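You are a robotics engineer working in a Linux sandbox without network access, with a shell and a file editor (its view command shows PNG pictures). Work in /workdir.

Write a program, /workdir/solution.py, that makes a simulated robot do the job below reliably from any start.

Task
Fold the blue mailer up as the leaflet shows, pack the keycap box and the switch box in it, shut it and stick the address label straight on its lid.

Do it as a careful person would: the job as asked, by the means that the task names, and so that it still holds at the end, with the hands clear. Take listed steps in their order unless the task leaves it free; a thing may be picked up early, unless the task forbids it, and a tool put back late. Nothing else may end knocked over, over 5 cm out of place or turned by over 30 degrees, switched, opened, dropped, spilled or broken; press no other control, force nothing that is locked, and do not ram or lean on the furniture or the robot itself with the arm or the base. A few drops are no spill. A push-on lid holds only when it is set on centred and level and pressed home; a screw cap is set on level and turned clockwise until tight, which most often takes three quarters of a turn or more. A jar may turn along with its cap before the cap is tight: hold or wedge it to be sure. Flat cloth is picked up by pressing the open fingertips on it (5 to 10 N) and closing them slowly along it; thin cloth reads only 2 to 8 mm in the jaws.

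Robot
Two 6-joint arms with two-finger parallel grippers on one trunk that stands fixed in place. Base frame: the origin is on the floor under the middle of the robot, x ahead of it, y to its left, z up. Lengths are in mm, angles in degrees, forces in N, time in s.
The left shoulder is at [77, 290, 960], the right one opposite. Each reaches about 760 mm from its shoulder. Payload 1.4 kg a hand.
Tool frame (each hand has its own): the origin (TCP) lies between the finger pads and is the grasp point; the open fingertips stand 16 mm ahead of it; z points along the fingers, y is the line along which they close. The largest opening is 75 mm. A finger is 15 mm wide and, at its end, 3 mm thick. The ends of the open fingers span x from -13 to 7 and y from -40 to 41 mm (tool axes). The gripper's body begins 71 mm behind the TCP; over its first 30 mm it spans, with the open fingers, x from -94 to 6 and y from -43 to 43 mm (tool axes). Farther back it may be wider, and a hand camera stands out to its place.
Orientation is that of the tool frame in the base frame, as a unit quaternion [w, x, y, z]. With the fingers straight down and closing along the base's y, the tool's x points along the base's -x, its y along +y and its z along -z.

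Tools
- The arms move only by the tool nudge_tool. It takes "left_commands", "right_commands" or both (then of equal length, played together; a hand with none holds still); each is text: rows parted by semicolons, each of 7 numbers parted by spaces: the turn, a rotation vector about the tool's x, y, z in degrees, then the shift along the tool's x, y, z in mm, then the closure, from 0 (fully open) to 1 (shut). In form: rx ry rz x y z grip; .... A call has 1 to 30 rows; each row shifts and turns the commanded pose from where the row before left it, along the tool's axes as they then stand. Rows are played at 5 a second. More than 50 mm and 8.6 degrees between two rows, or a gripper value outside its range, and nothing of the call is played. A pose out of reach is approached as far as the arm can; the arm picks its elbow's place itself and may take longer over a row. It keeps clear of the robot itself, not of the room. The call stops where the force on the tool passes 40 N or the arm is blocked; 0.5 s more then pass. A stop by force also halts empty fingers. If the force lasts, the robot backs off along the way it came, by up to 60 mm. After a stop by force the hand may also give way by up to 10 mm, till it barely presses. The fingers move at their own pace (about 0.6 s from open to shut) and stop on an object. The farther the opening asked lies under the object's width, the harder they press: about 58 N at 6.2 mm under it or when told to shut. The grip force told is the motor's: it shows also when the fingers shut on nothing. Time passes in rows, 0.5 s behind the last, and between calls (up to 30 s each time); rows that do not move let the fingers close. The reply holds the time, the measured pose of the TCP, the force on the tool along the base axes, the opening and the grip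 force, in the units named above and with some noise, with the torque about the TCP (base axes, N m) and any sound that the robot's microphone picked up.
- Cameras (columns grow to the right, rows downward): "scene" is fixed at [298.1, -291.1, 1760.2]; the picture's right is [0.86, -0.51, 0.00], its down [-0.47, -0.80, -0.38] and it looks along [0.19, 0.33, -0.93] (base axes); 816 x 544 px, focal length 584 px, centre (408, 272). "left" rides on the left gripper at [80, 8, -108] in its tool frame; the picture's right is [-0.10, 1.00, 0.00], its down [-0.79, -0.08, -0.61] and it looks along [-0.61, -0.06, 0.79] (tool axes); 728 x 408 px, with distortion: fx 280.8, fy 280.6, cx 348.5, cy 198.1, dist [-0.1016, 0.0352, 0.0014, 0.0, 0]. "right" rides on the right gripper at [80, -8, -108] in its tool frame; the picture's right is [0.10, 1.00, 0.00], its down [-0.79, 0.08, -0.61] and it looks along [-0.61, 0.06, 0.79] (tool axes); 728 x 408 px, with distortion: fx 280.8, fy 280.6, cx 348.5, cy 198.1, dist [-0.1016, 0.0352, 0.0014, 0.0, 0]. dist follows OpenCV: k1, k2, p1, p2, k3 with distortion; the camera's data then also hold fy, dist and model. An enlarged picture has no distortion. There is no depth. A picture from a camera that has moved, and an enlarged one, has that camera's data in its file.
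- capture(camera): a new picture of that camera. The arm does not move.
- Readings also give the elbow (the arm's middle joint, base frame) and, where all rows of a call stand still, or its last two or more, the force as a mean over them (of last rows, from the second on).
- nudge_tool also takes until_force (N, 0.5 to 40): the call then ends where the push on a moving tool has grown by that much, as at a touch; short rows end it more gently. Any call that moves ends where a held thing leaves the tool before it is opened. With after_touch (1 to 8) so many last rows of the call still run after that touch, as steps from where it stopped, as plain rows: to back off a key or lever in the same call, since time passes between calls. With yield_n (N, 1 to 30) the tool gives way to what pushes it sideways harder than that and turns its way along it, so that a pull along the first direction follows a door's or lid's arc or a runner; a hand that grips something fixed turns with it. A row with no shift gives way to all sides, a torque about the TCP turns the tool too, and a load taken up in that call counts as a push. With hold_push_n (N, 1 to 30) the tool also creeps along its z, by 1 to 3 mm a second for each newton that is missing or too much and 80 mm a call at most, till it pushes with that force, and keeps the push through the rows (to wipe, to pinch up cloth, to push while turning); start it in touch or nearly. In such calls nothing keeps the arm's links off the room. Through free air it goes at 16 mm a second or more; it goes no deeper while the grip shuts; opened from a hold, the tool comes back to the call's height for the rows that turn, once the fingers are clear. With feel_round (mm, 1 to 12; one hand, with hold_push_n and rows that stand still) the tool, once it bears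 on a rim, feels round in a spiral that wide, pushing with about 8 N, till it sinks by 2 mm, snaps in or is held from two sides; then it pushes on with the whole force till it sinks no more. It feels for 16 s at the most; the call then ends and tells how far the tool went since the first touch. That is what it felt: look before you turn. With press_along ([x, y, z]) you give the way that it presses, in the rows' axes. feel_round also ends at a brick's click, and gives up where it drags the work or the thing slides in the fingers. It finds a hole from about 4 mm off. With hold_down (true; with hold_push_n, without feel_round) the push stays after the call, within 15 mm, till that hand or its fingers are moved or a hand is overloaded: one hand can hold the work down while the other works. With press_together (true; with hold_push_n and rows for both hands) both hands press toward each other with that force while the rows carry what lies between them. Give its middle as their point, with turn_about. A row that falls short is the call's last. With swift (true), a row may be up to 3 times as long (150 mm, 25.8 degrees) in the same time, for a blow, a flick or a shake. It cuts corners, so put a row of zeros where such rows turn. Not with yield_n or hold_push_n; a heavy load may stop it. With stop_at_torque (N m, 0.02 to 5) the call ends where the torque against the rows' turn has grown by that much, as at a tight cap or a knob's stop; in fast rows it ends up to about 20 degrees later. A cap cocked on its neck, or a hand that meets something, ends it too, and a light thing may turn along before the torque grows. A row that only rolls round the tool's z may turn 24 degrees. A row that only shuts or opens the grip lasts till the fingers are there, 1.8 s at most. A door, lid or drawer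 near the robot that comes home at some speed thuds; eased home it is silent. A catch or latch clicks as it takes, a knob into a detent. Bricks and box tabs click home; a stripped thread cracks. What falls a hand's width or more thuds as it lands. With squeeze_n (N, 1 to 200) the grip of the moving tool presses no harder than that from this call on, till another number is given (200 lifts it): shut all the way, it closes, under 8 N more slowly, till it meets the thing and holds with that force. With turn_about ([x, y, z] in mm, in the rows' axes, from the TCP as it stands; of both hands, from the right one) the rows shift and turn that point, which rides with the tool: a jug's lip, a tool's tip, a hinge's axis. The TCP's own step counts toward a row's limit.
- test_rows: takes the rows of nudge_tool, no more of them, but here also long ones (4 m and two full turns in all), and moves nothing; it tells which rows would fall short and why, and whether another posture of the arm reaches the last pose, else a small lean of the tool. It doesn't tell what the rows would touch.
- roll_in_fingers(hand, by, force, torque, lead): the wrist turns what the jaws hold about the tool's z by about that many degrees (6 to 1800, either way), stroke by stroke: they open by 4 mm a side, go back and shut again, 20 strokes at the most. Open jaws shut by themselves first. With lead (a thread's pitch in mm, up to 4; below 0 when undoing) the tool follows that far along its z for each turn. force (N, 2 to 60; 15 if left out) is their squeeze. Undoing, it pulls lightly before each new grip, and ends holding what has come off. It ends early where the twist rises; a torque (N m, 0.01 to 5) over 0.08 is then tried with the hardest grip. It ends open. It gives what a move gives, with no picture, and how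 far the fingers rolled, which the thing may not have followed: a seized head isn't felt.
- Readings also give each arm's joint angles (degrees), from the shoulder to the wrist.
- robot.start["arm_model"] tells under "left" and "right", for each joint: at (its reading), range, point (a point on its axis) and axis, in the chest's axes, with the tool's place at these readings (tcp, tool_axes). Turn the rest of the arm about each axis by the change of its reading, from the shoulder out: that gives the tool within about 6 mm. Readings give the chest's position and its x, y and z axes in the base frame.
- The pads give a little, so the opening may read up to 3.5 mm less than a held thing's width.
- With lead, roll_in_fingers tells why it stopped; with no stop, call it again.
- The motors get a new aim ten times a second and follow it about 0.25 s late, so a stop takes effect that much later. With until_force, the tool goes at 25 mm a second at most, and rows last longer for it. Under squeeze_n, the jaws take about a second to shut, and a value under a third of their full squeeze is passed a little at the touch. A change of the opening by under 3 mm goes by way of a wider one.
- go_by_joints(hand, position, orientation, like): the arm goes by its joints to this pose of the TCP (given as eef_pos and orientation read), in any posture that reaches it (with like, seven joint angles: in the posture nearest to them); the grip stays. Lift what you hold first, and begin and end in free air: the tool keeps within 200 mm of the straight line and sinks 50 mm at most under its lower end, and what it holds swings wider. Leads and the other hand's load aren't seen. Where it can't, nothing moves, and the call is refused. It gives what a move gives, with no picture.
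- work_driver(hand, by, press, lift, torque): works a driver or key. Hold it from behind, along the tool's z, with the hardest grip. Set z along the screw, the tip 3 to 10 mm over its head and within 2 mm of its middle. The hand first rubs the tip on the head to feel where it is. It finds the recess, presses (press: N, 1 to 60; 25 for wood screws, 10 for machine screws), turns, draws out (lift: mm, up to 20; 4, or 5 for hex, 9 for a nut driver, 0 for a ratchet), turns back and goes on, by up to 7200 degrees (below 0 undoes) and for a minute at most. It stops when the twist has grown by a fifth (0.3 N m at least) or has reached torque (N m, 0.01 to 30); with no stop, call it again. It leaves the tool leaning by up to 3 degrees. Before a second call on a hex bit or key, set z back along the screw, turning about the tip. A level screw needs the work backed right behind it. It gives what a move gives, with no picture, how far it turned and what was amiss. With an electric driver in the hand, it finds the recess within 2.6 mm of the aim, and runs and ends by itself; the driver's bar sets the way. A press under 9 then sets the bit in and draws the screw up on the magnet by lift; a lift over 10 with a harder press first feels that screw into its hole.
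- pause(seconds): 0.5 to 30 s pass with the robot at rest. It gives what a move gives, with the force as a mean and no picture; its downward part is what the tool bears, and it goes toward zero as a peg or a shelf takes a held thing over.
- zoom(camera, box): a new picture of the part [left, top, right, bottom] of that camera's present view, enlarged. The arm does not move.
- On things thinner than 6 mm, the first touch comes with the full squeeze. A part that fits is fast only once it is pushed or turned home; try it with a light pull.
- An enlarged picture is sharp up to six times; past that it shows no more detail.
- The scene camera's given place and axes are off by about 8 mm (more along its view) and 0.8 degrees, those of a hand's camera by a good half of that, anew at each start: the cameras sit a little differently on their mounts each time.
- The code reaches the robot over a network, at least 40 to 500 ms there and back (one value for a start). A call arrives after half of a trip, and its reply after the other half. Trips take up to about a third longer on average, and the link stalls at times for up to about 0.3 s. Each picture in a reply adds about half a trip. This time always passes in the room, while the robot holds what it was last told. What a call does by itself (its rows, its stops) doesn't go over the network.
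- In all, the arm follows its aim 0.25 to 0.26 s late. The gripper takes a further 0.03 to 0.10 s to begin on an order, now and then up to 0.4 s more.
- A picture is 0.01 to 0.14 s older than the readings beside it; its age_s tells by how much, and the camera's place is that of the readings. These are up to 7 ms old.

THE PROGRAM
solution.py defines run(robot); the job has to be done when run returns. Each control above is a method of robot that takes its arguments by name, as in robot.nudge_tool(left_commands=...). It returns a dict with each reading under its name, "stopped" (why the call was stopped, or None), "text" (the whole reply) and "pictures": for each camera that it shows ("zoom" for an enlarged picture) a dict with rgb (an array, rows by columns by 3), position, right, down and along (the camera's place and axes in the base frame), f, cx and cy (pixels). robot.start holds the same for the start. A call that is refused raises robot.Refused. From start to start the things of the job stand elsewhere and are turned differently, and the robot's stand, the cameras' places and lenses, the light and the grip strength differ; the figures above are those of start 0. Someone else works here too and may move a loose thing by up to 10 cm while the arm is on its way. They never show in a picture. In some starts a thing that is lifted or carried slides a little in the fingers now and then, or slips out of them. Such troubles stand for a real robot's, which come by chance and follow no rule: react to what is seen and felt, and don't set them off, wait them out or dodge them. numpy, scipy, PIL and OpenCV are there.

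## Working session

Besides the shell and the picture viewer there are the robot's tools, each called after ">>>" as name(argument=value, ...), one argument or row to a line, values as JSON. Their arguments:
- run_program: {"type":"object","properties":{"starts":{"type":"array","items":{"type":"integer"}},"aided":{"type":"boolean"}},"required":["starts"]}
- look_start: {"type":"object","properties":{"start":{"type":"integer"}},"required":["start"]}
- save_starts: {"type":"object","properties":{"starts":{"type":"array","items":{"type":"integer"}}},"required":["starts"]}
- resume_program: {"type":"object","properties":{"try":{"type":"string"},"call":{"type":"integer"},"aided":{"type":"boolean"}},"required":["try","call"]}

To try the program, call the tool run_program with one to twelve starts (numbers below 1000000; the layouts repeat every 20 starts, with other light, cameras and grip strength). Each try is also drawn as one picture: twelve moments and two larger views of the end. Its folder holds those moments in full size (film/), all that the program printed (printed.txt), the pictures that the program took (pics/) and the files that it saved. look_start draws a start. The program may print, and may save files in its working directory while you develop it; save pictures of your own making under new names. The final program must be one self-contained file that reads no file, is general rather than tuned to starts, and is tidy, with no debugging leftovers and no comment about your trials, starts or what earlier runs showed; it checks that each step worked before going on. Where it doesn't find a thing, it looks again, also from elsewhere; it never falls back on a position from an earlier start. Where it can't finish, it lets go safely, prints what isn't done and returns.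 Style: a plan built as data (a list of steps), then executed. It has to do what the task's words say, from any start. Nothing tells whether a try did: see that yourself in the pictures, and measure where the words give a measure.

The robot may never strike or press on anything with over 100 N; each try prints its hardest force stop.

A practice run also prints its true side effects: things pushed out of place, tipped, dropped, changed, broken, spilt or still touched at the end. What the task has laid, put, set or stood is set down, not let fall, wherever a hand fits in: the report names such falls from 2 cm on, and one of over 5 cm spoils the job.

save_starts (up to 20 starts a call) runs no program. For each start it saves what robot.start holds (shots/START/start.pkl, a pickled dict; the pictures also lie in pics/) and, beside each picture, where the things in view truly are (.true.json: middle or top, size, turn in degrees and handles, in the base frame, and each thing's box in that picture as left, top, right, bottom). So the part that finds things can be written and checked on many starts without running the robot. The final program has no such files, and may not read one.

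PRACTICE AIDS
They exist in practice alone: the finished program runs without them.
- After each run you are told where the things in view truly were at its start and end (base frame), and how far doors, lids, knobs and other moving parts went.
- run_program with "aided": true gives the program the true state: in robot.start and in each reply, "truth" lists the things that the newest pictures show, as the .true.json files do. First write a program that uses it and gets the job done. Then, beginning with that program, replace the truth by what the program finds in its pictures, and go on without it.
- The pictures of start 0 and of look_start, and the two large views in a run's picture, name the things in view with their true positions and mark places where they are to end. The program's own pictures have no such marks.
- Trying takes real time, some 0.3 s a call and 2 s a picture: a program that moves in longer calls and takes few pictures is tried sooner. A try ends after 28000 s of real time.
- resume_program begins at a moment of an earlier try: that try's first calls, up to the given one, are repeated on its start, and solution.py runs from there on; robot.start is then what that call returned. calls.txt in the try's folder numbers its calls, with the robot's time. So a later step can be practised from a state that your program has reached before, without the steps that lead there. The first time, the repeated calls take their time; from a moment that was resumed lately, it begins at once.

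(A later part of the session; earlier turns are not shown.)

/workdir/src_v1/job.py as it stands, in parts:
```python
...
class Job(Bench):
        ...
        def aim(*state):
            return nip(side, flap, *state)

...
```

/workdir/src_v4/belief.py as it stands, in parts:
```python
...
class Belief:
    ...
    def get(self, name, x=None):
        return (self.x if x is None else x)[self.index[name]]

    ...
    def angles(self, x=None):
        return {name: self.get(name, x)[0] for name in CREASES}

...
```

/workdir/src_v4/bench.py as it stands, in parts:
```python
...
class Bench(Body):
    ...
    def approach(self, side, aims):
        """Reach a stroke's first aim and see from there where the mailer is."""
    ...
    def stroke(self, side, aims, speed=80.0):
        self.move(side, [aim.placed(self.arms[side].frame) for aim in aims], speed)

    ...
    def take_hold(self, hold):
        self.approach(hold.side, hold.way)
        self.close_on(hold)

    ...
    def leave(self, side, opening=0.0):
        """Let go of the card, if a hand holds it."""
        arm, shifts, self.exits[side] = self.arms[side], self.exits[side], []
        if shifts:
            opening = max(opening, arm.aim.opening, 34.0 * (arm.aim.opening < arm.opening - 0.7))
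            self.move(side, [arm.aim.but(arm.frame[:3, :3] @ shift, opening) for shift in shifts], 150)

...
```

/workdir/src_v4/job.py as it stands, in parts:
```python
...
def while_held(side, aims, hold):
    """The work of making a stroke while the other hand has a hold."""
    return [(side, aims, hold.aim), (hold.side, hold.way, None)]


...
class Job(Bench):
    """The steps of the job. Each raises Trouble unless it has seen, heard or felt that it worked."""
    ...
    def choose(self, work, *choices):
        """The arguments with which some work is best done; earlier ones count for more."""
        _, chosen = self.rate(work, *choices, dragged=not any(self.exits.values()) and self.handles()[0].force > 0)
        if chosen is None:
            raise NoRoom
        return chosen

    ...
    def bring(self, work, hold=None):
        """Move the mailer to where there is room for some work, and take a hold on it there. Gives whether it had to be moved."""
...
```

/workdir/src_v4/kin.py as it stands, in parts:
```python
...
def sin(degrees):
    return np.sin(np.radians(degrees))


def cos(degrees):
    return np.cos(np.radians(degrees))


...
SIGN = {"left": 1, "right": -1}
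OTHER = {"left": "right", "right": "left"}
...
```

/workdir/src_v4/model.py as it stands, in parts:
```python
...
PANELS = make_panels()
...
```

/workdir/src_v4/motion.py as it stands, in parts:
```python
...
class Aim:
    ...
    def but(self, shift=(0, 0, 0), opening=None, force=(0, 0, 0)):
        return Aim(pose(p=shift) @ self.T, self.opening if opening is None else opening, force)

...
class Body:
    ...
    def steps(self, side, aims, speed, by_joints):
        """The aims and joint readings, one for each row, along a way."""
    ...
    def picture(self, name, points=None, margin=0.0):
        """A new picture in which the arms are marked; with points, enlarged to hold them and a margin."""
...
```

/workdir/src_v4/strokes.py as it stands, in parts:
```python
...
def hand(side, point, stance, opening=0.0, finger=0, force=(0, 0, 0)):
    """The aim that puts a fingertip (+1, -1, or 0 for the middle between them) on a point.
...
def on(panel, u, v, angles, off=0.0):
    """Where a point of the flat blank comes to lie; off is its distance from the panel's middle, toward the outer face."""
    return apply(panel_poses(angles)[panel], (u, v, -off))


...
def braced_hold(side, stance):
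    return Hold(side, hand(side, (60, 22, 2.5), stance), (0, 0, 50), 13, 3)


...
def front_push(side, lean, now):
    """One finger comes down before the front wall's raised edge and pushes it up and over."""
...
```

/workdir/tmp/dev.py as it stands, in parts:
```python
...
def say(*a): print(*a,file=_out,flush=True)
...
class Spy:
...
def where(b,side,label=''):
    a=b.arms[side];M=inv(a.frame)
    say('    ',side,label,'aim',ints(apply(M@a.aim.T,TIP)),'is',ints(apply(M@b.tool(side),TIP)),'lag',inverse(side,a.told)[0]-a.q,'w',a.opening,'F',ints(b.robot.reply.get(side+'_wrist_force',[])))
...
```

```bash
cd /workdir && cat src/bench.py src/motion.py
```

```text
# ---------------------------------------------------------------- working at the table

Site = collections.namedtuple("Site", "place room score")
LEAST_ROOM = -3.0    # room is counted from a safe distance, so a little less than none will do
USUAL_SITE = np.array([380.0, 70, -90])
SITE_GRID = np.mgrid[-120:136:15, -180:181:15, -75:76:7.5].reshape(3, -1).T


def parking(side, eye):
    """The tool's pose, out of the way, at which an arm hides least of the table from an eye."""
    spots = np.mgrid[200:701:25, -330:371:25, 750:751].reshape(3, -1).T
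    weights = np.exp(-((spots[:, :2] - (400, 40)) ** 2).sum(1) / 250 ** 2)
    postures = [np.array([-swing, 0, 92, 78, 90, 0.0]) for swing in range(20, 91, 10)]
    hidden = [weights @ shaded(eye, spots, shading_balls(side, q, JAWS)) / weights.sum() - q[0] / 5000 for q in postures]
    return forward(side, postures[np.argmin(hidden)])[0]


class Bench(Body):
    """The robot at its table: it looks at the mailer, and moves in a thing's frame, clear of what stands there."""

    def __init__(self, robot):
        super().__init__(robot)
        self.things, self.least_room = {}, LEAST_ROOM
        self.doubts = [{}]    # the sets of angles, one of which holds if the present stroke fails
        self.exits = {side: [] for side in SIGN}
        self.parking = {side: parking(side, self.lenses["scene"].told[:3, 3]) for side in SIGN}

    def angle(self, crease):
        return self.belief.get(crease)[0]

    def card(self):
        return apply(self.belief.mailer(), card_points(self.belief.angles()))

    def blocks(self, but=None):
        return [thing for name, thing in self.things.items() if name != but] + panel_blocks(self.belief.mailer(), self.belief.angles())

    def support(self, points):
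        return self.things["clutter"].support(points).min(-1)

    # Planning

    def posture(self, side, aim, frame):
        """The room to an arm's limits at an aim, its balls, and its balls as the motors are told it."""
        q, room = inverse(side, inv(self.belief.base(side)) @ frame @ aim.T)
        read = q - self.belief.bend(side, USUAL_TORQUE)
        led = read + yielding(side, q, frame[..., :3, :3] @ aim.force)
        return np.minimum(room, range_room(read)), arm_balls(side, q, aim.opening), arm_balls(side, led, aim.opening)

    def margin(self, side, aims, frame, partner=None, blocks=None):
        """How much room (mm or degrees) a stroke has to the arm's limits, the things, the table's edge and the other hand's aim.

        frame may be a stack of frames.
        """
        gaps = []
        for aim in aims:
            room, balls, led = self.posture(side, aim, frame)
            gaps += [room - 3, clearance(balls, TRUNK + (blocks or list(self.things.values()))) - 5, clearance(led, TRUNK) - 19]
            if aim.force[2] < -4:
                gaps.append(self.support(balls[..., :4, :3]))
            if partner:
                _, others, others_led = self.posture(OTHER[side], partner, frame)
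                gaps += [arm_gap(led, others) - 20, arm_gap(led, others_led) - 4]
        return np.min(gaps, 0)

    def best_site(self, now, gaps, dragged, best, enough=16.0):
        """The site at which the least of some gaps (functions of sites) is widest, that gap and a score; near sites count for more."""
        sites = np.r_[[now], USUAL_SITE + SITE_GRID + wrap(now - USUAL_SITE, 7.5) * Z]
        costs = sum(np.linalg.norm((sites - site) * (1, 1, 3), axis=1) / 50 for site in (now, USUAL_SITE))
        costs += dragged * 10 * np.abs(sites - now)[:, 2]
        costs[0] -= 3
        choice = None
        for batch in np.split(np.argsort(costs), [1, 50, 250, 1000, 3000]):
            least = np.full(len(batch), enough)
            for gap in gaps:
                if len(batch) and enough - costs[batch[0]] > best:
                    least = np.minimum(least, gap(sites[batch]))
                hopeful = (least - costs[batch] > best) & (least > self.least_room)
                batch, least = batch[hopeful], least[hopeful]
            if len(batch):
                i = np.argmax(least - costs[batch])
                best, choice = least[i] - costs[batch[i]], (sites[batch[i]], least[i])
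        return choice and Site(*choice, best)

    def site_for(self, work, dragged=False, best=-40.0, stay=False):
        """The best site of the mailer for some strokes, and its score. Each is given as a hand, its aims and the other hand's aim.

        A mailer that is dragged under the fingertips hardly turns.
        """
        now, card = self.belief.get("mailer"), card_points(self.belief.angles())

        def free(sites):
            gap = np.min([thing.distance(apply(standing(sites, 8), card)).min(-1) for thing in self.things.values()], 0)
            return np.minimum(gap, 4 * gap)

        def room(side, aim, partner):
            return lambda sites: self.margin(side, [aim], standing(sites), partner)

        slack = 18 - min(free(now), 10)
        gaps = [room(side, aim, None) for side, aims, _ in work for aim in aims[::-1]]
        gaps += [free, lambda sites: self.support(apply(standing(sites), rectangle(60, 50)))]
        gaps += [lambda sites, share=share: free(now + share * (sites - now)) + slack for share in (0.2, 0.4, 0.6, 0.8)]
        gaps += [room(side, aim, partner) for side, aims, partner in work if partner for aim in aims]
        return Site(now, min(gap(now[None])[0] for gap in gaps), 0) if stay else self.best_site(now, gaps, dragged, best)

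    # Moving

    def reach(self, side, aims, frame=None):
        """Take a hand to the first aim of a stroke; the other hand makes room if it is free."""
        self.leave(side)
        arm, other = self.arms[side], OTHER[side]
        arm.frame = self.belief.mailer() if frame is None else frame
        aims = [aim.placed(arm.frame) for aim in aims]
        if not self.exits[other] and clearance(np.array([self.balls(side, aim) for aim in aims]), [], self.balls(other)).min() < 30:
            self.park(other)
        self.travel(side, aims[0], self.blocks())

    def approach(self, side, aims):
        """Reach a stroke's first aim and see from there where the mailer is."""
        self.reach(side, aims)
        if not self.look(side) and self.belief.fit.wrong and not self.exits[OTHER[side]]:
            self.belief.loosen("mailer", (15, 15, 6))
            if not self.look(side):
                raise Trouble("the mailer isn't where it was")
        self.arms[side].frame = self.belief.mailer()

    def stroke(self, side, aims, speed=80.0):
        self.move(side, [aim.placed(self.arms[side].frame) for aim in aims], speed)

    def lead(self, side, aims, speed, most=22.0):
        """Make a stroke that leads a flap. If the fingertips fall too far behind, the flap has caught: they go back the way they came."""
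        for count in range(3, len(aims) + 3, 3):
            self.stroke(side, aims[count - 3:count], speed)
            if self.lag(side) > most:
                self.stroke(side, aims[:count][-2::-1], 100)
                raise Trouble("the flap caught on something")

    def pinch(self, side, aims, force):
        """Play one row for each aim, with jaws that squeeze this hard; gives their opening."""
        aims = [aim.placed(self.arms[side].frame) for aim in aims]
        self.play(side, [(aim, self.belief.joints(side, aim.T)) for aim in aims], squeeze_n=force)
        return self.arms[side].opening

    def take_hold(self, hold):
        self.approach(hold.side, hold.way)
        self.close_on(hold)

    def close_on(self, hold):
        side, aim = hold.side, hold.aim
        self.exits[side] = [(0, 0, 0), hold.outside]
        if hold.force:
            self.stroke(side, [hold.way[0], aim.but(8 * Z), aim.but(1.5 * Z), aim.but(1.5 * Z, force=-hold.force * Z), aim.but(1.5 * Z, force=hold.way[1].force)], 110)
            return
        self.stroke(side, hold.way, 100)
        self.settle(side)
        if not 1 < self.pinch(side, [aim.but(opening=opening) for opening in (24, 11, 0, 0, 0)], 50) < 6:
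            raise Trouble(f"the {side} hand didn't get hold of the card")
        self.belief.loosen("mailer", (4, 4, 1.5))
        for crease, angle in hold.bends.items():
            self.belief.expect(crease, angle, 5)

    def leave(self, side, opening=0.0):
        """Let go of the card, if a hand holds it."""
        arm, shifts, self.exits[side] = self.arms[side], self.exits[side], []
        if shifts:
            opening = max(opening, arm.aim.opening, 34.0 * (arm.aim.opening < arm.opening - 0.7))
            self.move(side, [arm.aim.but(arm.frame[:3, :3] @ shift, opening) for shift in shifts], 150)

    def withdraw(self, side):
        """Let go, and draw a hand out from among the card, wherever a stroke has left it."""
        self.leave(side)
        aim = self.arms[side].aim
        ways = [aim.but()] + [aim.back(back).but(up * Z) for back, up in ((40, 10), (70, 10), (40, 50), (0, 80))]
        ways = [way for way in ways if inverse(side, way.T)[1] > 0 and clearance(self.balls(side, way), TRUNK, self.balls(OTHER[side])) > 0]
        for way in sorted(ways, key=lambda way: -min(clearance(self.balls(side, way), self.blocks()), 10)):
            with contextlib.suppress(Stopped):
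                return self.move(side, [way], 120)

    def park(self, side):
        self.leave(side)
        if np.linalg.norm(self.arms[side].aim.T[:3, 3] - self.parking[side][:3, 3]) > 40:
            self.travel(side, Aim(self.parking[side], self.arms[side].aim.opening), self.blocks())

    def release(self, side, shift):
        """Open the jaws a little round a load that has been set down, and draw them away."""
        arm = self.arms[side]
        arm.load, opening = NO_LOAD, min(arm.opening + 10, JAWS)
        self.move(side, [arm.aim.but(), arm.aim.but(opening=opening), arm.aim.but(shift, opening)], 150)

    def let_go(self):
        """Put a box back where it came from, and take both hands off the work and out of the way."""
        for side, arm in self.arms.items():
            self.withdraw(side)
            if len(arm.load) and arm.origin:
                self.travel(side, arm.origin.but(35 * Z), self.blocks())
                self.move(side, [arm.origin], 80)
                self.release(side, 45 * Z)
        for side in SIGN:
            self.park(side)

    def drag(self, side, here, there):
        """Take what a hand grips or presses on over the table, from one site to another."""
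        arm = self.arms[side]
        start, moves = arm.aim, [standing(site) @ inv(standing(here)) for site in np.linspace(here, there, 3)]
        pull = 0.55 * start.force[2] * unit((start.T - moves[-1] @ start.T)[:3, 3])
        self.move(side, [Aim(D @ start.T, start.opening, start.force + pull) for D in moves] + [start.placed(moves[-1])], 90)
        arm.frame = moves[-1] @ arm.frame

    def carry(self, side, work):
        """Take the mailer to a site for some work, with the hand that grips it or presses on it."""
        arm = self.arms[side]
        for count in range(4):
            now, start = self.belief.get("mailer"), arm.aim
            if count and self.site_for(work, stay=True).room > 6:
                return
            site = self.site_for(work + [(side, [start.placed(inv(self.belief.mailer()))], None)], start.force.any())
            if not site:
                raise NoRoom
            if np.allclose(site.place, now):
                return
            if not self.exits[OTHER[side]]:
                self.park(OTHER[side])
            self.drag(side, now, site.place)
            doubt = 0.15 * (site.place - now) * start.force.any()
            self.belief.x[self.belief.index["mailer"]] = site.place - doubt
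            self.belief.loosen("mailer", (8, 8, 4) + np.abs(doubt))
            if not self.look("scene") and start.force.any() and not self.search_near(80):
                raise Trouble("the mailer didn't come along")

    # Looking

    def look(self, name, scans=None, outcomes=({},)):
        """Bring the belief up to date from one picture. Gives whether the mailer and the creases in scans were seen.

        scans names creases and the angles that each may have; outcomes are whole sets of angles, of which one holds.
        """
        view = self.picture(name, self.card() if name == "scene" else None, 30)
        before = {side: self.belief.tool(side, arm.wanted) for side, arm in self.arms.items()}
        for crease in CREASES:
            self.belief.loosen(crease, 1.5 * (abs(self.angle(crease)) > 1))
        trials = [self.belief.supposing(outcome) for outcome in outcomes]
        best = max(trials, key=lambda trial: (trial.see_mailer(view), trial.fit.score))
        self.belief.fit, seen = best.fit, best.fit.good
        if not seen:
            return False
        self.belief = best
        for crease, candidates in (scans or {}).items():
            angle = scan_crease(view, inv(self.camera(view)) @ best.mailer(), best.angles(), crease, candidates)
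            if angle is None:
                seen = False
            elif abs(angle - self.angle(crease)) > 4:
                best.expect(crease, angle, 2)
        for side, arm in self.arms.items():
            change = best.tool(side, arm.wanted) @ inv(before[side])
            arm.aim, arm.frame = arm.aim.placed(change), change @ arm.frame
        return seen

    def peer(self, side, point, distance=110.0, skip=0):
        """Take a hand to where its camera has a good view of a point; False if it can't."""
        frame = pose(standing(WORKSPACE)[:3, :3], point)
        aims = [hand(side, (0, 0, 0), (azimuth, 0, lean), JAWS).back(distance) for lean in (5, 25, 45) for azimuth in (0, 45, 90)]
        aims = [aim for aim in aims if self.margin(side, [aim], frame) > 10 and clearance(self.balls(side, aim.placed(frame)), self.blocks()) > 15]
        if len(aims) > skip:
            self.reach(side, [aims[skip]], frame)
        return len(aims) > skip

    def unshade(self, points, share=0.2):
        """Park the free arms that hide more than a share of some points from the scene camera."""
        for side, arm in self.arms.items():
            if not self.exits[side] and shaded(self.lenses["scene"].told[:3, 3], points, shading_balls(side, arm.q, arm.opening)).mean() > share:
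                self.park(side)

    def inspect(self, side, scans=None, outcomes=({},)):
        """Look at the mailer with one camera after another, till it and the creases in scans are seen."""
        self.belief.loosen("mailer", (4, 4, 2))
        if self.look(side, scans, outcomes):
            return
        self.belief.loosen("mailer", (10, 10, 4))
        self.unshade(self.card())
        if self.look("scene", scans, outcomes):
            return
        self.locate()
        for side in SIGN:
            if self.peer(side, apply(self.belief.mailer(), (0, 0, 50))) and self.look(side, scans, outcomes):
                return
        raise Trouble("the mailer can't be made out")

    def confirm(self, side, creases, least, most, complaint):
        """See that creases are folded at least so far; if they don't seem to be, a second look from elsewhere decides."""
        scans = {crease: np.arange(0, most + 1, 2.0) for crease in creases}
        for again in (False, True):
            if again:
                self.peer(side, apply(self.belief.mailer(), (0, 0, 50)))
                for crease in creases:
                    self.belief.loosen(crease, 5)
            self.inspect(side, scans)
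            if min(map(self.angle, creases)) >= least:
                return
        raise Trouble(complaint)

    def locate(self):
        """Search for the mailer with both arms out of the way."""
        self.let_go()
        return self.search_near(130)

    def search_near(self, span):
        """Search the scene camera's picture for the mailer, round its last place."""
        belief = self.belief
        view = self.picture("scene", self.card(), span + 20)
        finds = [find_mailer(view, self.camera(view), belief.mailer(), {**belief.angles(), **doubt}, span, np.arange(-40, 41, 4)) for doubt in self.doubts]
        belief.expect("mailer", site_of(max(finds, key=lambda find: find[1])[0]), (8, 8, 3))
        for crease in CREASES:
            belief.loosen(crease, 4 * (abs(self.angle(crease)) > 1))
        return self.look("scene", outcomes=self.doubts)


# ---------------------------------------------------------------- moving the arms

STIFFNESS = np.radians([80, 80, 80, 10, 10, 10])    # N m per degree of lag
JAWS = 75.0
TIP = np.array([0.5, 0, 16.0])


def yielding(side, q, force):
    """How far the joints trail their aim while the fingertips put a force on the world."""
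    T, at, along = forward(side, q)
    return (cross(along, T[..., :3, :] @ (*TIP, 1) - at) * force).sum(-1).T / 1000 / STIFFNESS


class Trouble(Exception):
    """A step didn't come out as it should."""


class Stopped(Trouble):
    """An arm didn't play all its rows."""


class NoRoom(Trouble):
    def __str__(self):
        return "there is no room on the table for this"


class Aim:
    """A true tool pose, the opening of the jaws and the force that the fingertips are to put on the world."""

    def __init__(self, T, opening=0.0, force=(0, 0, 0)):
        self.T, self.opening, self.force = T, opening, np.asarray(force, float)

    def toward(self, other, s):
        return Aim(blend(self.T, other.T, s), (1 - s) * self.opening + s * other.opening,
                   (1 - s) * self.force + s * other.force)

    def but(self, shift=(0, 0, 0), opening=None, force=(0, 0, 0)):
        return Aim(pose(p=shift) @ self.T, self.opening if opening is None else opening, force)

    def back(self, distance):
        return Aim(self.T @ pose(p=(0, 0, -distance)), self.opening)

    def placed(self, frame):
        return Aim(frame @ self.T, self.opening, frame[:3, :3] @ self.force)


class Arm:
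    """One arm: its last reading and aim, the pose that its motors were told, its load and that load's origin, and its frame."""

    def __init__(self, side, reply):
        self.side, self.load, self.origin, self.frame = side, NO_LOAD, None, np.eye(4)
        self.read(reply)
        self.aim = Aim(read_pose(reply, side), self.opening)
        self.halt(reply)

    def halt(self, reply):
        """After a stop, the motors are told to stay about where the arm is."""
        self.told, self.aim, self.unsure = read_pose(reply, self.side), self.aim.but(), True
        self.wanted, self.sense, self.trim = self.q, np.zeros(6), np.zeros(6)

    def read(self, reply):
        self.q = inverse(self.side, read_pose(reply, self.side))[0]
        self.opening = reply[self.side + "_grip_width"]

    def row(self, aim, q):
        """The next row, led ahead of the joint readings q by what friction and the aim's force will take."""
        self.sense = np.clip(self.sense + (q - self.wanted) / 0.12, -1, 1)
        friction = np.array([0.25, 0.2, 0.5, 0.5, 0.53, 0.47]) + (0, 0.06, 0, 0, 0, 0) * np.abs(gravity_torque(self.side, q))
        lead = q + self.sense * friction + self.trim + yielding(self.side, q, aim.force)
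        told = forward(self.side, np.clip(lead, JOINT_RANGE[:, 0] + (3, 3, 22, 3, 3, 3), JOINT_RANGE[:, 1] - 3))[0]
        step = inv(self.told) @ told
        self.told, self.aim, self.wanted = told, aim, q
        return [*rotvec(step[:3, :3]), *step[:3, 3], np.clip(1 - aim.opening / JAWS, 0, 1)]


class Body:
    """Both arms, moved along true poses."""

    def __init__(self, robot):
        self.robot, self.belief = robot, Belief()
        self.arms = {side: Arm(side, robot.start) for side in SIGN}
        self.lenses = {name: View(name, picture) for name, picture in robot.start["pictures"].items()}
        self.gains = {name: white_balance(lens) for name, lens in self.lenses.items()}
        self.mounts = {side: inv(self.arms[side].told) @ self.lenses[side].told for side in SIGN}
        self.clicks = 0

    def tool(self, side):
        return self.belief.tool(side, self.arms[side].q)

    def lag(self, side):
        return np.linalg.norm(apply(self.tool(side), TIP) - apply(self.arms[side].aim.T, TIP))

    def take(self, reply):
        for arm in self.arms.values():
            arm.read(reply)
        self.clicks += "click" in reply["text"]

    def reset(self, side, T):
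        """Go to a pose as it is read, which also makes the motors' aim known."""
        arm = self.arms[side]
        x, y, z, w = Rotation.from_matrix(T[:3, :3]).as_quat()
        self.take(self.robot.go_by_joints(hand=side, position=T[:3, 3].tolist(), orientation=[w, x, y, z]))
        arm.told, arm.wanted, arm.sense, arm.unsure = T, inverse(side, T)[0], np.zeros(6), False
        arm.aim = Aim(self.belief.tool(side, arm.wanted), arm.aim.opening)

    def steps(self, side, aims, speed, by_joints):
        """The aims and joint readings, one for each row, along a way."""
        arm, out = self.arms[side], []
        last = Aim(self.belief.tool(side, arm.wanted), arm.aim.opening, arm.aim.force)
        last_q = arm.wanted
        for aim in aims:
            q = self.belief.joints(side, aim.T)
            D = inv(last.T) @ aim.T
            effort = max(np.linalg.norm(D[:3, 3]), 4 * np.linalg.norm(rotvec(D[:3, :3])), 4 * np.abs(q - last_q).max())
            count = int(max(effort / (0.2 * speed), np.linalg.norm(aim.force - last.force) / 5,
                            abs(aim.opening - last.opening) / min(25, 0.4 * speed))) + 1
            for s in np.arange(1, count + 1) / count:
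                between = last.toward(aim, s)
                out.append((between, last_q + s * (q - last_q) if by_joints else self.belief.joints(side, between.T)))
            last, last_q = aim, q
        return out

    def play(self, side, steps, **options):
        """Send the rows. Card that folds between the jaws can end a call as if it had slipped; the rest is then sent anew."""
        arm = self.arms[side]
        while steps:
            rows = np.array([arm.row(*step) for step in steps[:30]])
            swift = np.linalg.norm(rows[:, :3], axis=1).max() > 8.5 or np.linalg.norm(rows[:, 3:6], axis=1).max() > 49
            text = "; ".join(" ".join(f"{v:.4f}" for v in row) for row in rows)
            reply = self.robot.nudge_tool(swift=bool(swift), **{side + "_commands": text}, **options)
            self.take(reply)
            why = reply["stopped"] or ("out of reach" if "short by" in reply["text"] else "")
            if why:
                for halted in self.arms.values() if reply["stopped"] else [arm]:
                    halted.halt(reply)
                if "left the tool" not in why:
                    arm.aim = Aim(self.tool(side), arm.aim.opening)
                    raise Stopped(f"the {side} arm was stopped ({why})")
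            row = re.search(r"row (\d+)", why)
            steps = steps[int(row.group(1)) if row else 30:]

    def move(self, side, aims, speed, by_joints=False):
        self.play(side, self.steps(side, aims, speed, by_joints))

    def balls(self, side, aim=None):
        aim = aim or self.arms[side].aim
        return arm_balls(side, inverse(side, aim.T)[0], aim.opening, self.arms[side].load)

    def travel(self, side, aim, blocks, speed=300.0):
        """Take a hand to an aim through free air, round the blocks and the other arm."""
        arm, now = self.arms[side], self.arms[side].aim
        if inverse(side, aim.T)[1] < -2 or clearance(self.balls(side, aim), [TABLE] + TRUNK, self.balls(OTHER[side])) < 0:
            raise Trouble(f"the {side} hand can't get there")
        way = route(side, inverse(side, now.T)[0], inverse(side, aim.T)[0], {now.opening, aim.opening},
                    arm.load, [TABLE] + TRUNK + blocks, self.balls(OTHER[side]))
        if way is None:
            raise Trouble(f"there is no clear way for the {side} hand")
        stops = [Aim(forward(side, q)[0], aim.opening) for q in way[:-1] for _ in range(2)]
        self.move(side, stops + [aim], speed, by_joints=True)
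        if arm.unsure:
            self.reset(side, arm.told)
            self.move(side, [aim], speed)
        self.belief.loosen(side + " offset", 0.07)

    def settle(self, side, within=1.0):
        """Take out what friction has left between a free hand and its aim."""
        arm = self.arms[side]
        q = self.belief.joints(side, arm.aim.T)
        for _ in range(3):
            if self.lag(side) < within:
                break
            short = np.sign(q - arm.q) == np.sign(arm.sense)
            arm.trim = np.clip(np.where(short, arm.trim + (q - arm.q), 0), -1, 1)
            arm.wanted = arm.q
            self.play(side, [(arm.aim, q)])
        arm.trim = np.zeros(6)

    def picture(self, name, points=None, margin=0.0):
        """A new picture in which the arms are marked; with points, enlarged to hold them and a margin."""
        if points is None:
            picture = self.robot.capture(camera=name)["pictures"][name]
        else:
            lens = self.lenses[name]
            camera = self.camera(lens) if name == "scene" else self.tool(name) @ self.mounts[name]
            points = np.concatenate([np.add(points, shift) for shift in np.r_[np.eye(3), -np.eye(3)] * margin])
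            pixels = lens.project(apply(inv(camera), points))
            half = lens.size / 2 * np.clip((np.ptp(pixels, axis=0) / lens.size).max(), 1 / 6, 1)
            middle = np.clip((pixels.min(0) + pixels.max(0)) / 2, half, lens.size - half)
            box = [int(round(v)) for v in (*(middle - half), *(middle + half))]
            picture = self.robot.zoom(camera=name, box=box)["pictures"]["zoom"]
        view = View(name, picture, None if name == "scene" else self.arms[name].q, self.gains[name])
        for side, arm in self.arms.items():
            balls = shading_balls(side, inverse(side, self.tool(side))[0], arm.opening)
            view.cover(apply(inv(self.camera(view)), balls[:, :3]), balls[:, 3])
        return view

    def camera(self, view):
        return self.belief.camera(view)()

    def see_fingertips(self, side):
        """Learn how the hand's camera sits from where it sees the open fingertips, with the blank behind them."""
        arm, mount = self.arms[side], self.mounts[side]
        frame = [(x, y, z) for x, z in ((20, 25), (-5, -15)) for y in (-58, 58)]
        view = self.picture(side, apply(self.tool(side), frame))
        tips = np.array([(5.6, s * (arm.opening / 2 + 1.0), 15.7) for s in (-1, 1)])
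        guesses, behind = (view.project(apply(inv(mount), tips - (0, 0, back))) for back in (0, 20))
        found = [find_fingertip(view, guess, unit(guess - root)) for guess, root in zip(guesses, behind)]

        def miss(x):
            return (view.project(apply(inv(mount @ twist(self.belief.get(side + " mount", x))), tips)) - found).ravel()

        return all(tip is not None for tip in found) and self.belief.observe(miss, 0.15 * view.focal[0] / 150)

    def wait(self, seconds):
        self.take(self.robot.pause(seconds=seconds))
```

```bash
cd /workdir && cat src/model.py; awk '/^def edge_lift/,0' runs/125_start20/solution.py
```

```text
# ---------------------------------------------------------------- the mailer's cut
# Mailer frame: origin in the middle of the floor panel, x to the right, y to the back, z up.

CARD = 2.9


def both_halves(right_half):
    return right_half + [(-x, y) for x, y in right_half[::-1]]


def make_panels():
    """name: (parent, hinge point, hinge axis, outline), all as in the flat blank."""
    notch = [(10.5 * np.sin(a), -107.1 + 10.5 * np.cos(a)) for a in np.radians([12, 38, 64, 90])]
    corner = [(43.2 + 21 * np.cos(a), 233.7 + 21 * np.sin(a)) for a in np.radians([0, 22.5, 45, 67.5, 90])]
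    panels = {
        "floor": (None, None, None, both_halves([(80.25, -50.5), (80.25, 50.5)])),
        "front": ("floor", (0, -50.5, 0), (-1, 0, 0), both_halves(notch + [(76.85, -107.1), (76.85, -50.5)])),
        "back": ("floor", (0, 50.5, 0), (1, 0, 0), both_halves([(76.85, 50.5), (76.85, 107.3)])),
        "lid": ("back", (0, 107.3, 0), (1, 0, 0), both_halves([(69.3, 107.3), (69.3, 204.7)])),
        "tuck": ("lid", (0, 204.7, 0), (1, 0, 0), both_halves([(64.2, 204.7)] + corner)),
    }
    ear = [(76.85, 53.4), (118.6, 53.4), (122.6, 57.5), (122.6, 88.6), (97.5, 103.2), (76.85, 104.4)]
    sided = {
        "front ear": ("front", 76.85, [(x, -y) for x, y in ear[::-1]]),
        "back ear": ("back", 76.85, ear),
        "wing": ("lid", 69.1, [(69.1, 109.5), (76.8, 110.6), (82.4, 113.1), (91.5, 119.2), (100, 127.5),
                               (110.3, 140.5), (116, 150.4), (116, 180.9), (69.1, 197.8)]),
        "outer": ("floor", 80.25, [(80.25, -50.5), (85, -51.9), (137.3, -51.9), (137.3, 51.9), (85, 51.9), (80.25, 50.5)]),
        "top": ("outer", 137.3, [(137.3, -47.7), (144.05, -47.7), (144.05, 47.7), (137.3, 47.7)]),
        "inner": ("top", 144.05, [(144.05, -47.7), (197.9, -44.5), (197.9, -10.3), (200.9, -7.7),
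                                  (200.9, 7.7), (197.9, 10.3), (197.9, 44.5), (144.05, 47.7)]),
    }
    for side, s in (("left", -1), ("right", 1)):
        for name, (parent, x, outline) in sided.items():
            parent = f"{side} {parent}" if parent in sided else parent
            panels[f"{side} {name}"] = (parent, (s * x, 0, 0), (0, -s, 0), [(s * u, v) for u, v in outline[::s]])
    return panels


PANELS = make_panels()
CREASES = [name for name in PANELS if name != "floor"]


def panel_poses(angles):
    """For each panel, the pose that takes its flat points to their folded place."""
    poses = {}
    for name, (parent, point, axis, _) in PANELS.items():
        poses[name] = poses[parent] @ hinge(point, axis, angles.get(name, 0.0)) if parent else np.eye(4)
    return poses


def draw_blank():
    """A map of the flat blank in cells of half a millimetre; each holds its panel's number."""
    cells = np.full((1200, 1200), 255, np.uint8)
    for number, panel in enumerate(PANELS.values()):
        cv2.fillPoly(cells, [np.round(np.array(panel[3]) * 2 + 600).astype(np.int32)], number)
    return cells


BLANK = draw_blank()


def panel_at(points):
    cells = np.clip(points[..., :2] * 2 + 600.5, 0, 1199).astype(int)
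    return BLANK[cells[..., 1], cells[..., 0]]


def edge_samples(outline, step=5.0):
    """Pairs of points on both faces along an anticlockwise outline, the edge's direction, and whether it is a cut."""
    points, tangents = [], []
    for a, b in zip(np.array(outline), np.roll(outline, -1, axis=0)):
        count = max(1, round(np.linalg.norm(b - a) / step))
        for s in (np.arange(count) + 0.5) / count:
            for z in (-CARD / 2, CARD / 2):
                points.append([*(a + s * (b - a)), z])
                tangents.append([*unit(b - a), 0])
    return np.array(points), np.array(tangents), panel_at(points + np.cross(tangents, (0, 0, 1))) == 255


EDGES = {name: edge_samples(panel[3]) for name, panel in PANELS.items()}


def card_points(angles):
    """Points spread along all edges of the mailer."""
    return np.concatenate([apply(P, EDGES[name][0][::6]) for name, P in panel_poses(angles).items()])
def edge_lift(side,lean,P,t0,follow,angles):
    def at(a,force=(0,0,0),gap=0.,up=0.):
        return hand(side,on("front",-22,-107.1-gap,{"front":a},1.5)+(0,0,up+3*sin(lean)),(90,t0+follow*a,lean),JAWS if t0<-8 else 0,-1,force)
    land=[at(0,gap=9,up=45),at(0,gap=9,up=5),at(0,(0,0,-3),9),at(0,(0,3,-3)),at(0,(0,P,-3))]
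    return land,[at(a,P*np.array([0,cos(a),-sin(a)])+min(a/5,3)*np.array([0,sin(a),cos(a)])) for a in angles],[at(angles[-1],gap=9),land[0]]
def run(robot):
    global PINCH
    PINCH=0
    b,i=auto(robot);flap='front'
    def work(stance, lean, side):
        return while_held(side, front_push(side, lean, 0)[::2], braced_hold(OTHER[side], stance))
    stance, lean, side = b.choose(work, ((15, 48, 5), (0, 36, -5)), (16, 28), SIGN)
    b.bring(work(stance, lean, side), braced_hold(OTHER[side], stance))
    for P,t0,follow,lean in [(5,0,1,16),(6,0,1,16),(7,0,1,16),(8.5,0,1,16),(10,0,1,16),(6.5,0,0,16),(6.5,-15,0,16),(6.5,10,0,16),(6.5,0,1,28),(6.5,0,1,0)]:
        land,arc,out=edge_lift(side,lean,P,t0,follow,(4,8,13,19))
        try:
            if not b.arms[OTHER[side]].aim.force.any(): b.leave(OTHER[side]);b.take_hold(braced_hold(OTHER[side], stance))
            b.approach(side,land);b.stroke(side,land+arc,60)
        except Trouble as e: say('T',e)
        trace(b,side,f'RES {P} {t0} {follow} {lean}','front');where(b,side)
        b.stroke(side,out,150)
```

```bash
cd /workdir && cat > tmp/r.py <<'EOF'
def edge_lift(side,lean,P,t0,op,angles):
    def at(a,force=(0,0,0),gap=0.,up=0.):
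        return hand(side,on("front",-22,-107.1-gap-3*(op==0),{"front":a},1.5)+(0,0,up+3*sin(lean)),(90,t0,lean),op,-1,force)
    land=[at(0,gap=7,up=45),at(0,gap=7,up=7),at(0,gap=7,up=2),at(0,(0,0,-1.5),7),at(0,(0,0,-3),7),at(0,(0,3,-3)),at(0,(0,P,-3))]
    return land,[at(a,P*np.array([0,cos(a),-sin(a)])+min(a/5,3)*np.array([0,sin(a),cos(a)])) for a in angles],[at(angles[-1],gap=9),land[0]]
def nip2(side, flap, x, tilt, lean, opening=0.0, force=13.0):
    inward, behind = {"front": (1, 14), "tuck": (-1, 18)}[flap]
    point = (x, PANELS[flap][1][1] + inward * behind, 1.5+3*sin(lean))
    return hand(side, point, (90, inward * tilt, lean), opening or 66, inward).but(opening=opening, force=-force * Z)
def run(robot):
    global PINCH
    PINCH=0
    b=Job(Spy(robot));steps(b,0,3,1);flap='front'
    def work(stance, lean, side):
        return while_held(side, front_push(side, lean, 0)[::2], braced_hold(OTHER[side], stance))
    stance, lean, side = b.choose(work, ((15, 48, 5), (0, 36, -5)), (16, 28), SIGN)
    b.bring(work(stance, lean, side), braced_hold(OTHER[side], stance))
    for k,(P,t0,op,lean) in enumerate([(7,0,0,16),(7,0,0,28),(7,-5,75,16),(7,-5,75,0),(9,-5,75,16),(7,-12,0,16),(7,-5,75,28)]*2):
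        land,arc,out=edge_lift(side,lean,P,t0,op,(0,4,8,13,17))
        try:
            if not b.arms[OTHER[side]].aim.force.any(): b.leave(OTHER[side]);b.take_hold(braced_hold(OTHER[side], stance))
            b.approach(side,land);b.stroke(side,land,100);b.stroke(side,arc,60)
        except Trouble as e: say('RES T',e)
        b.picture(side);say('RES',k%7,round(b.robot.angles().get(flap,-9)));where(b,side)
        b.stroke(side,out,150)
EOF
./mk tmp/r.py
```

```text
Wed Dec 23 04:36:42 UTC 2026
```

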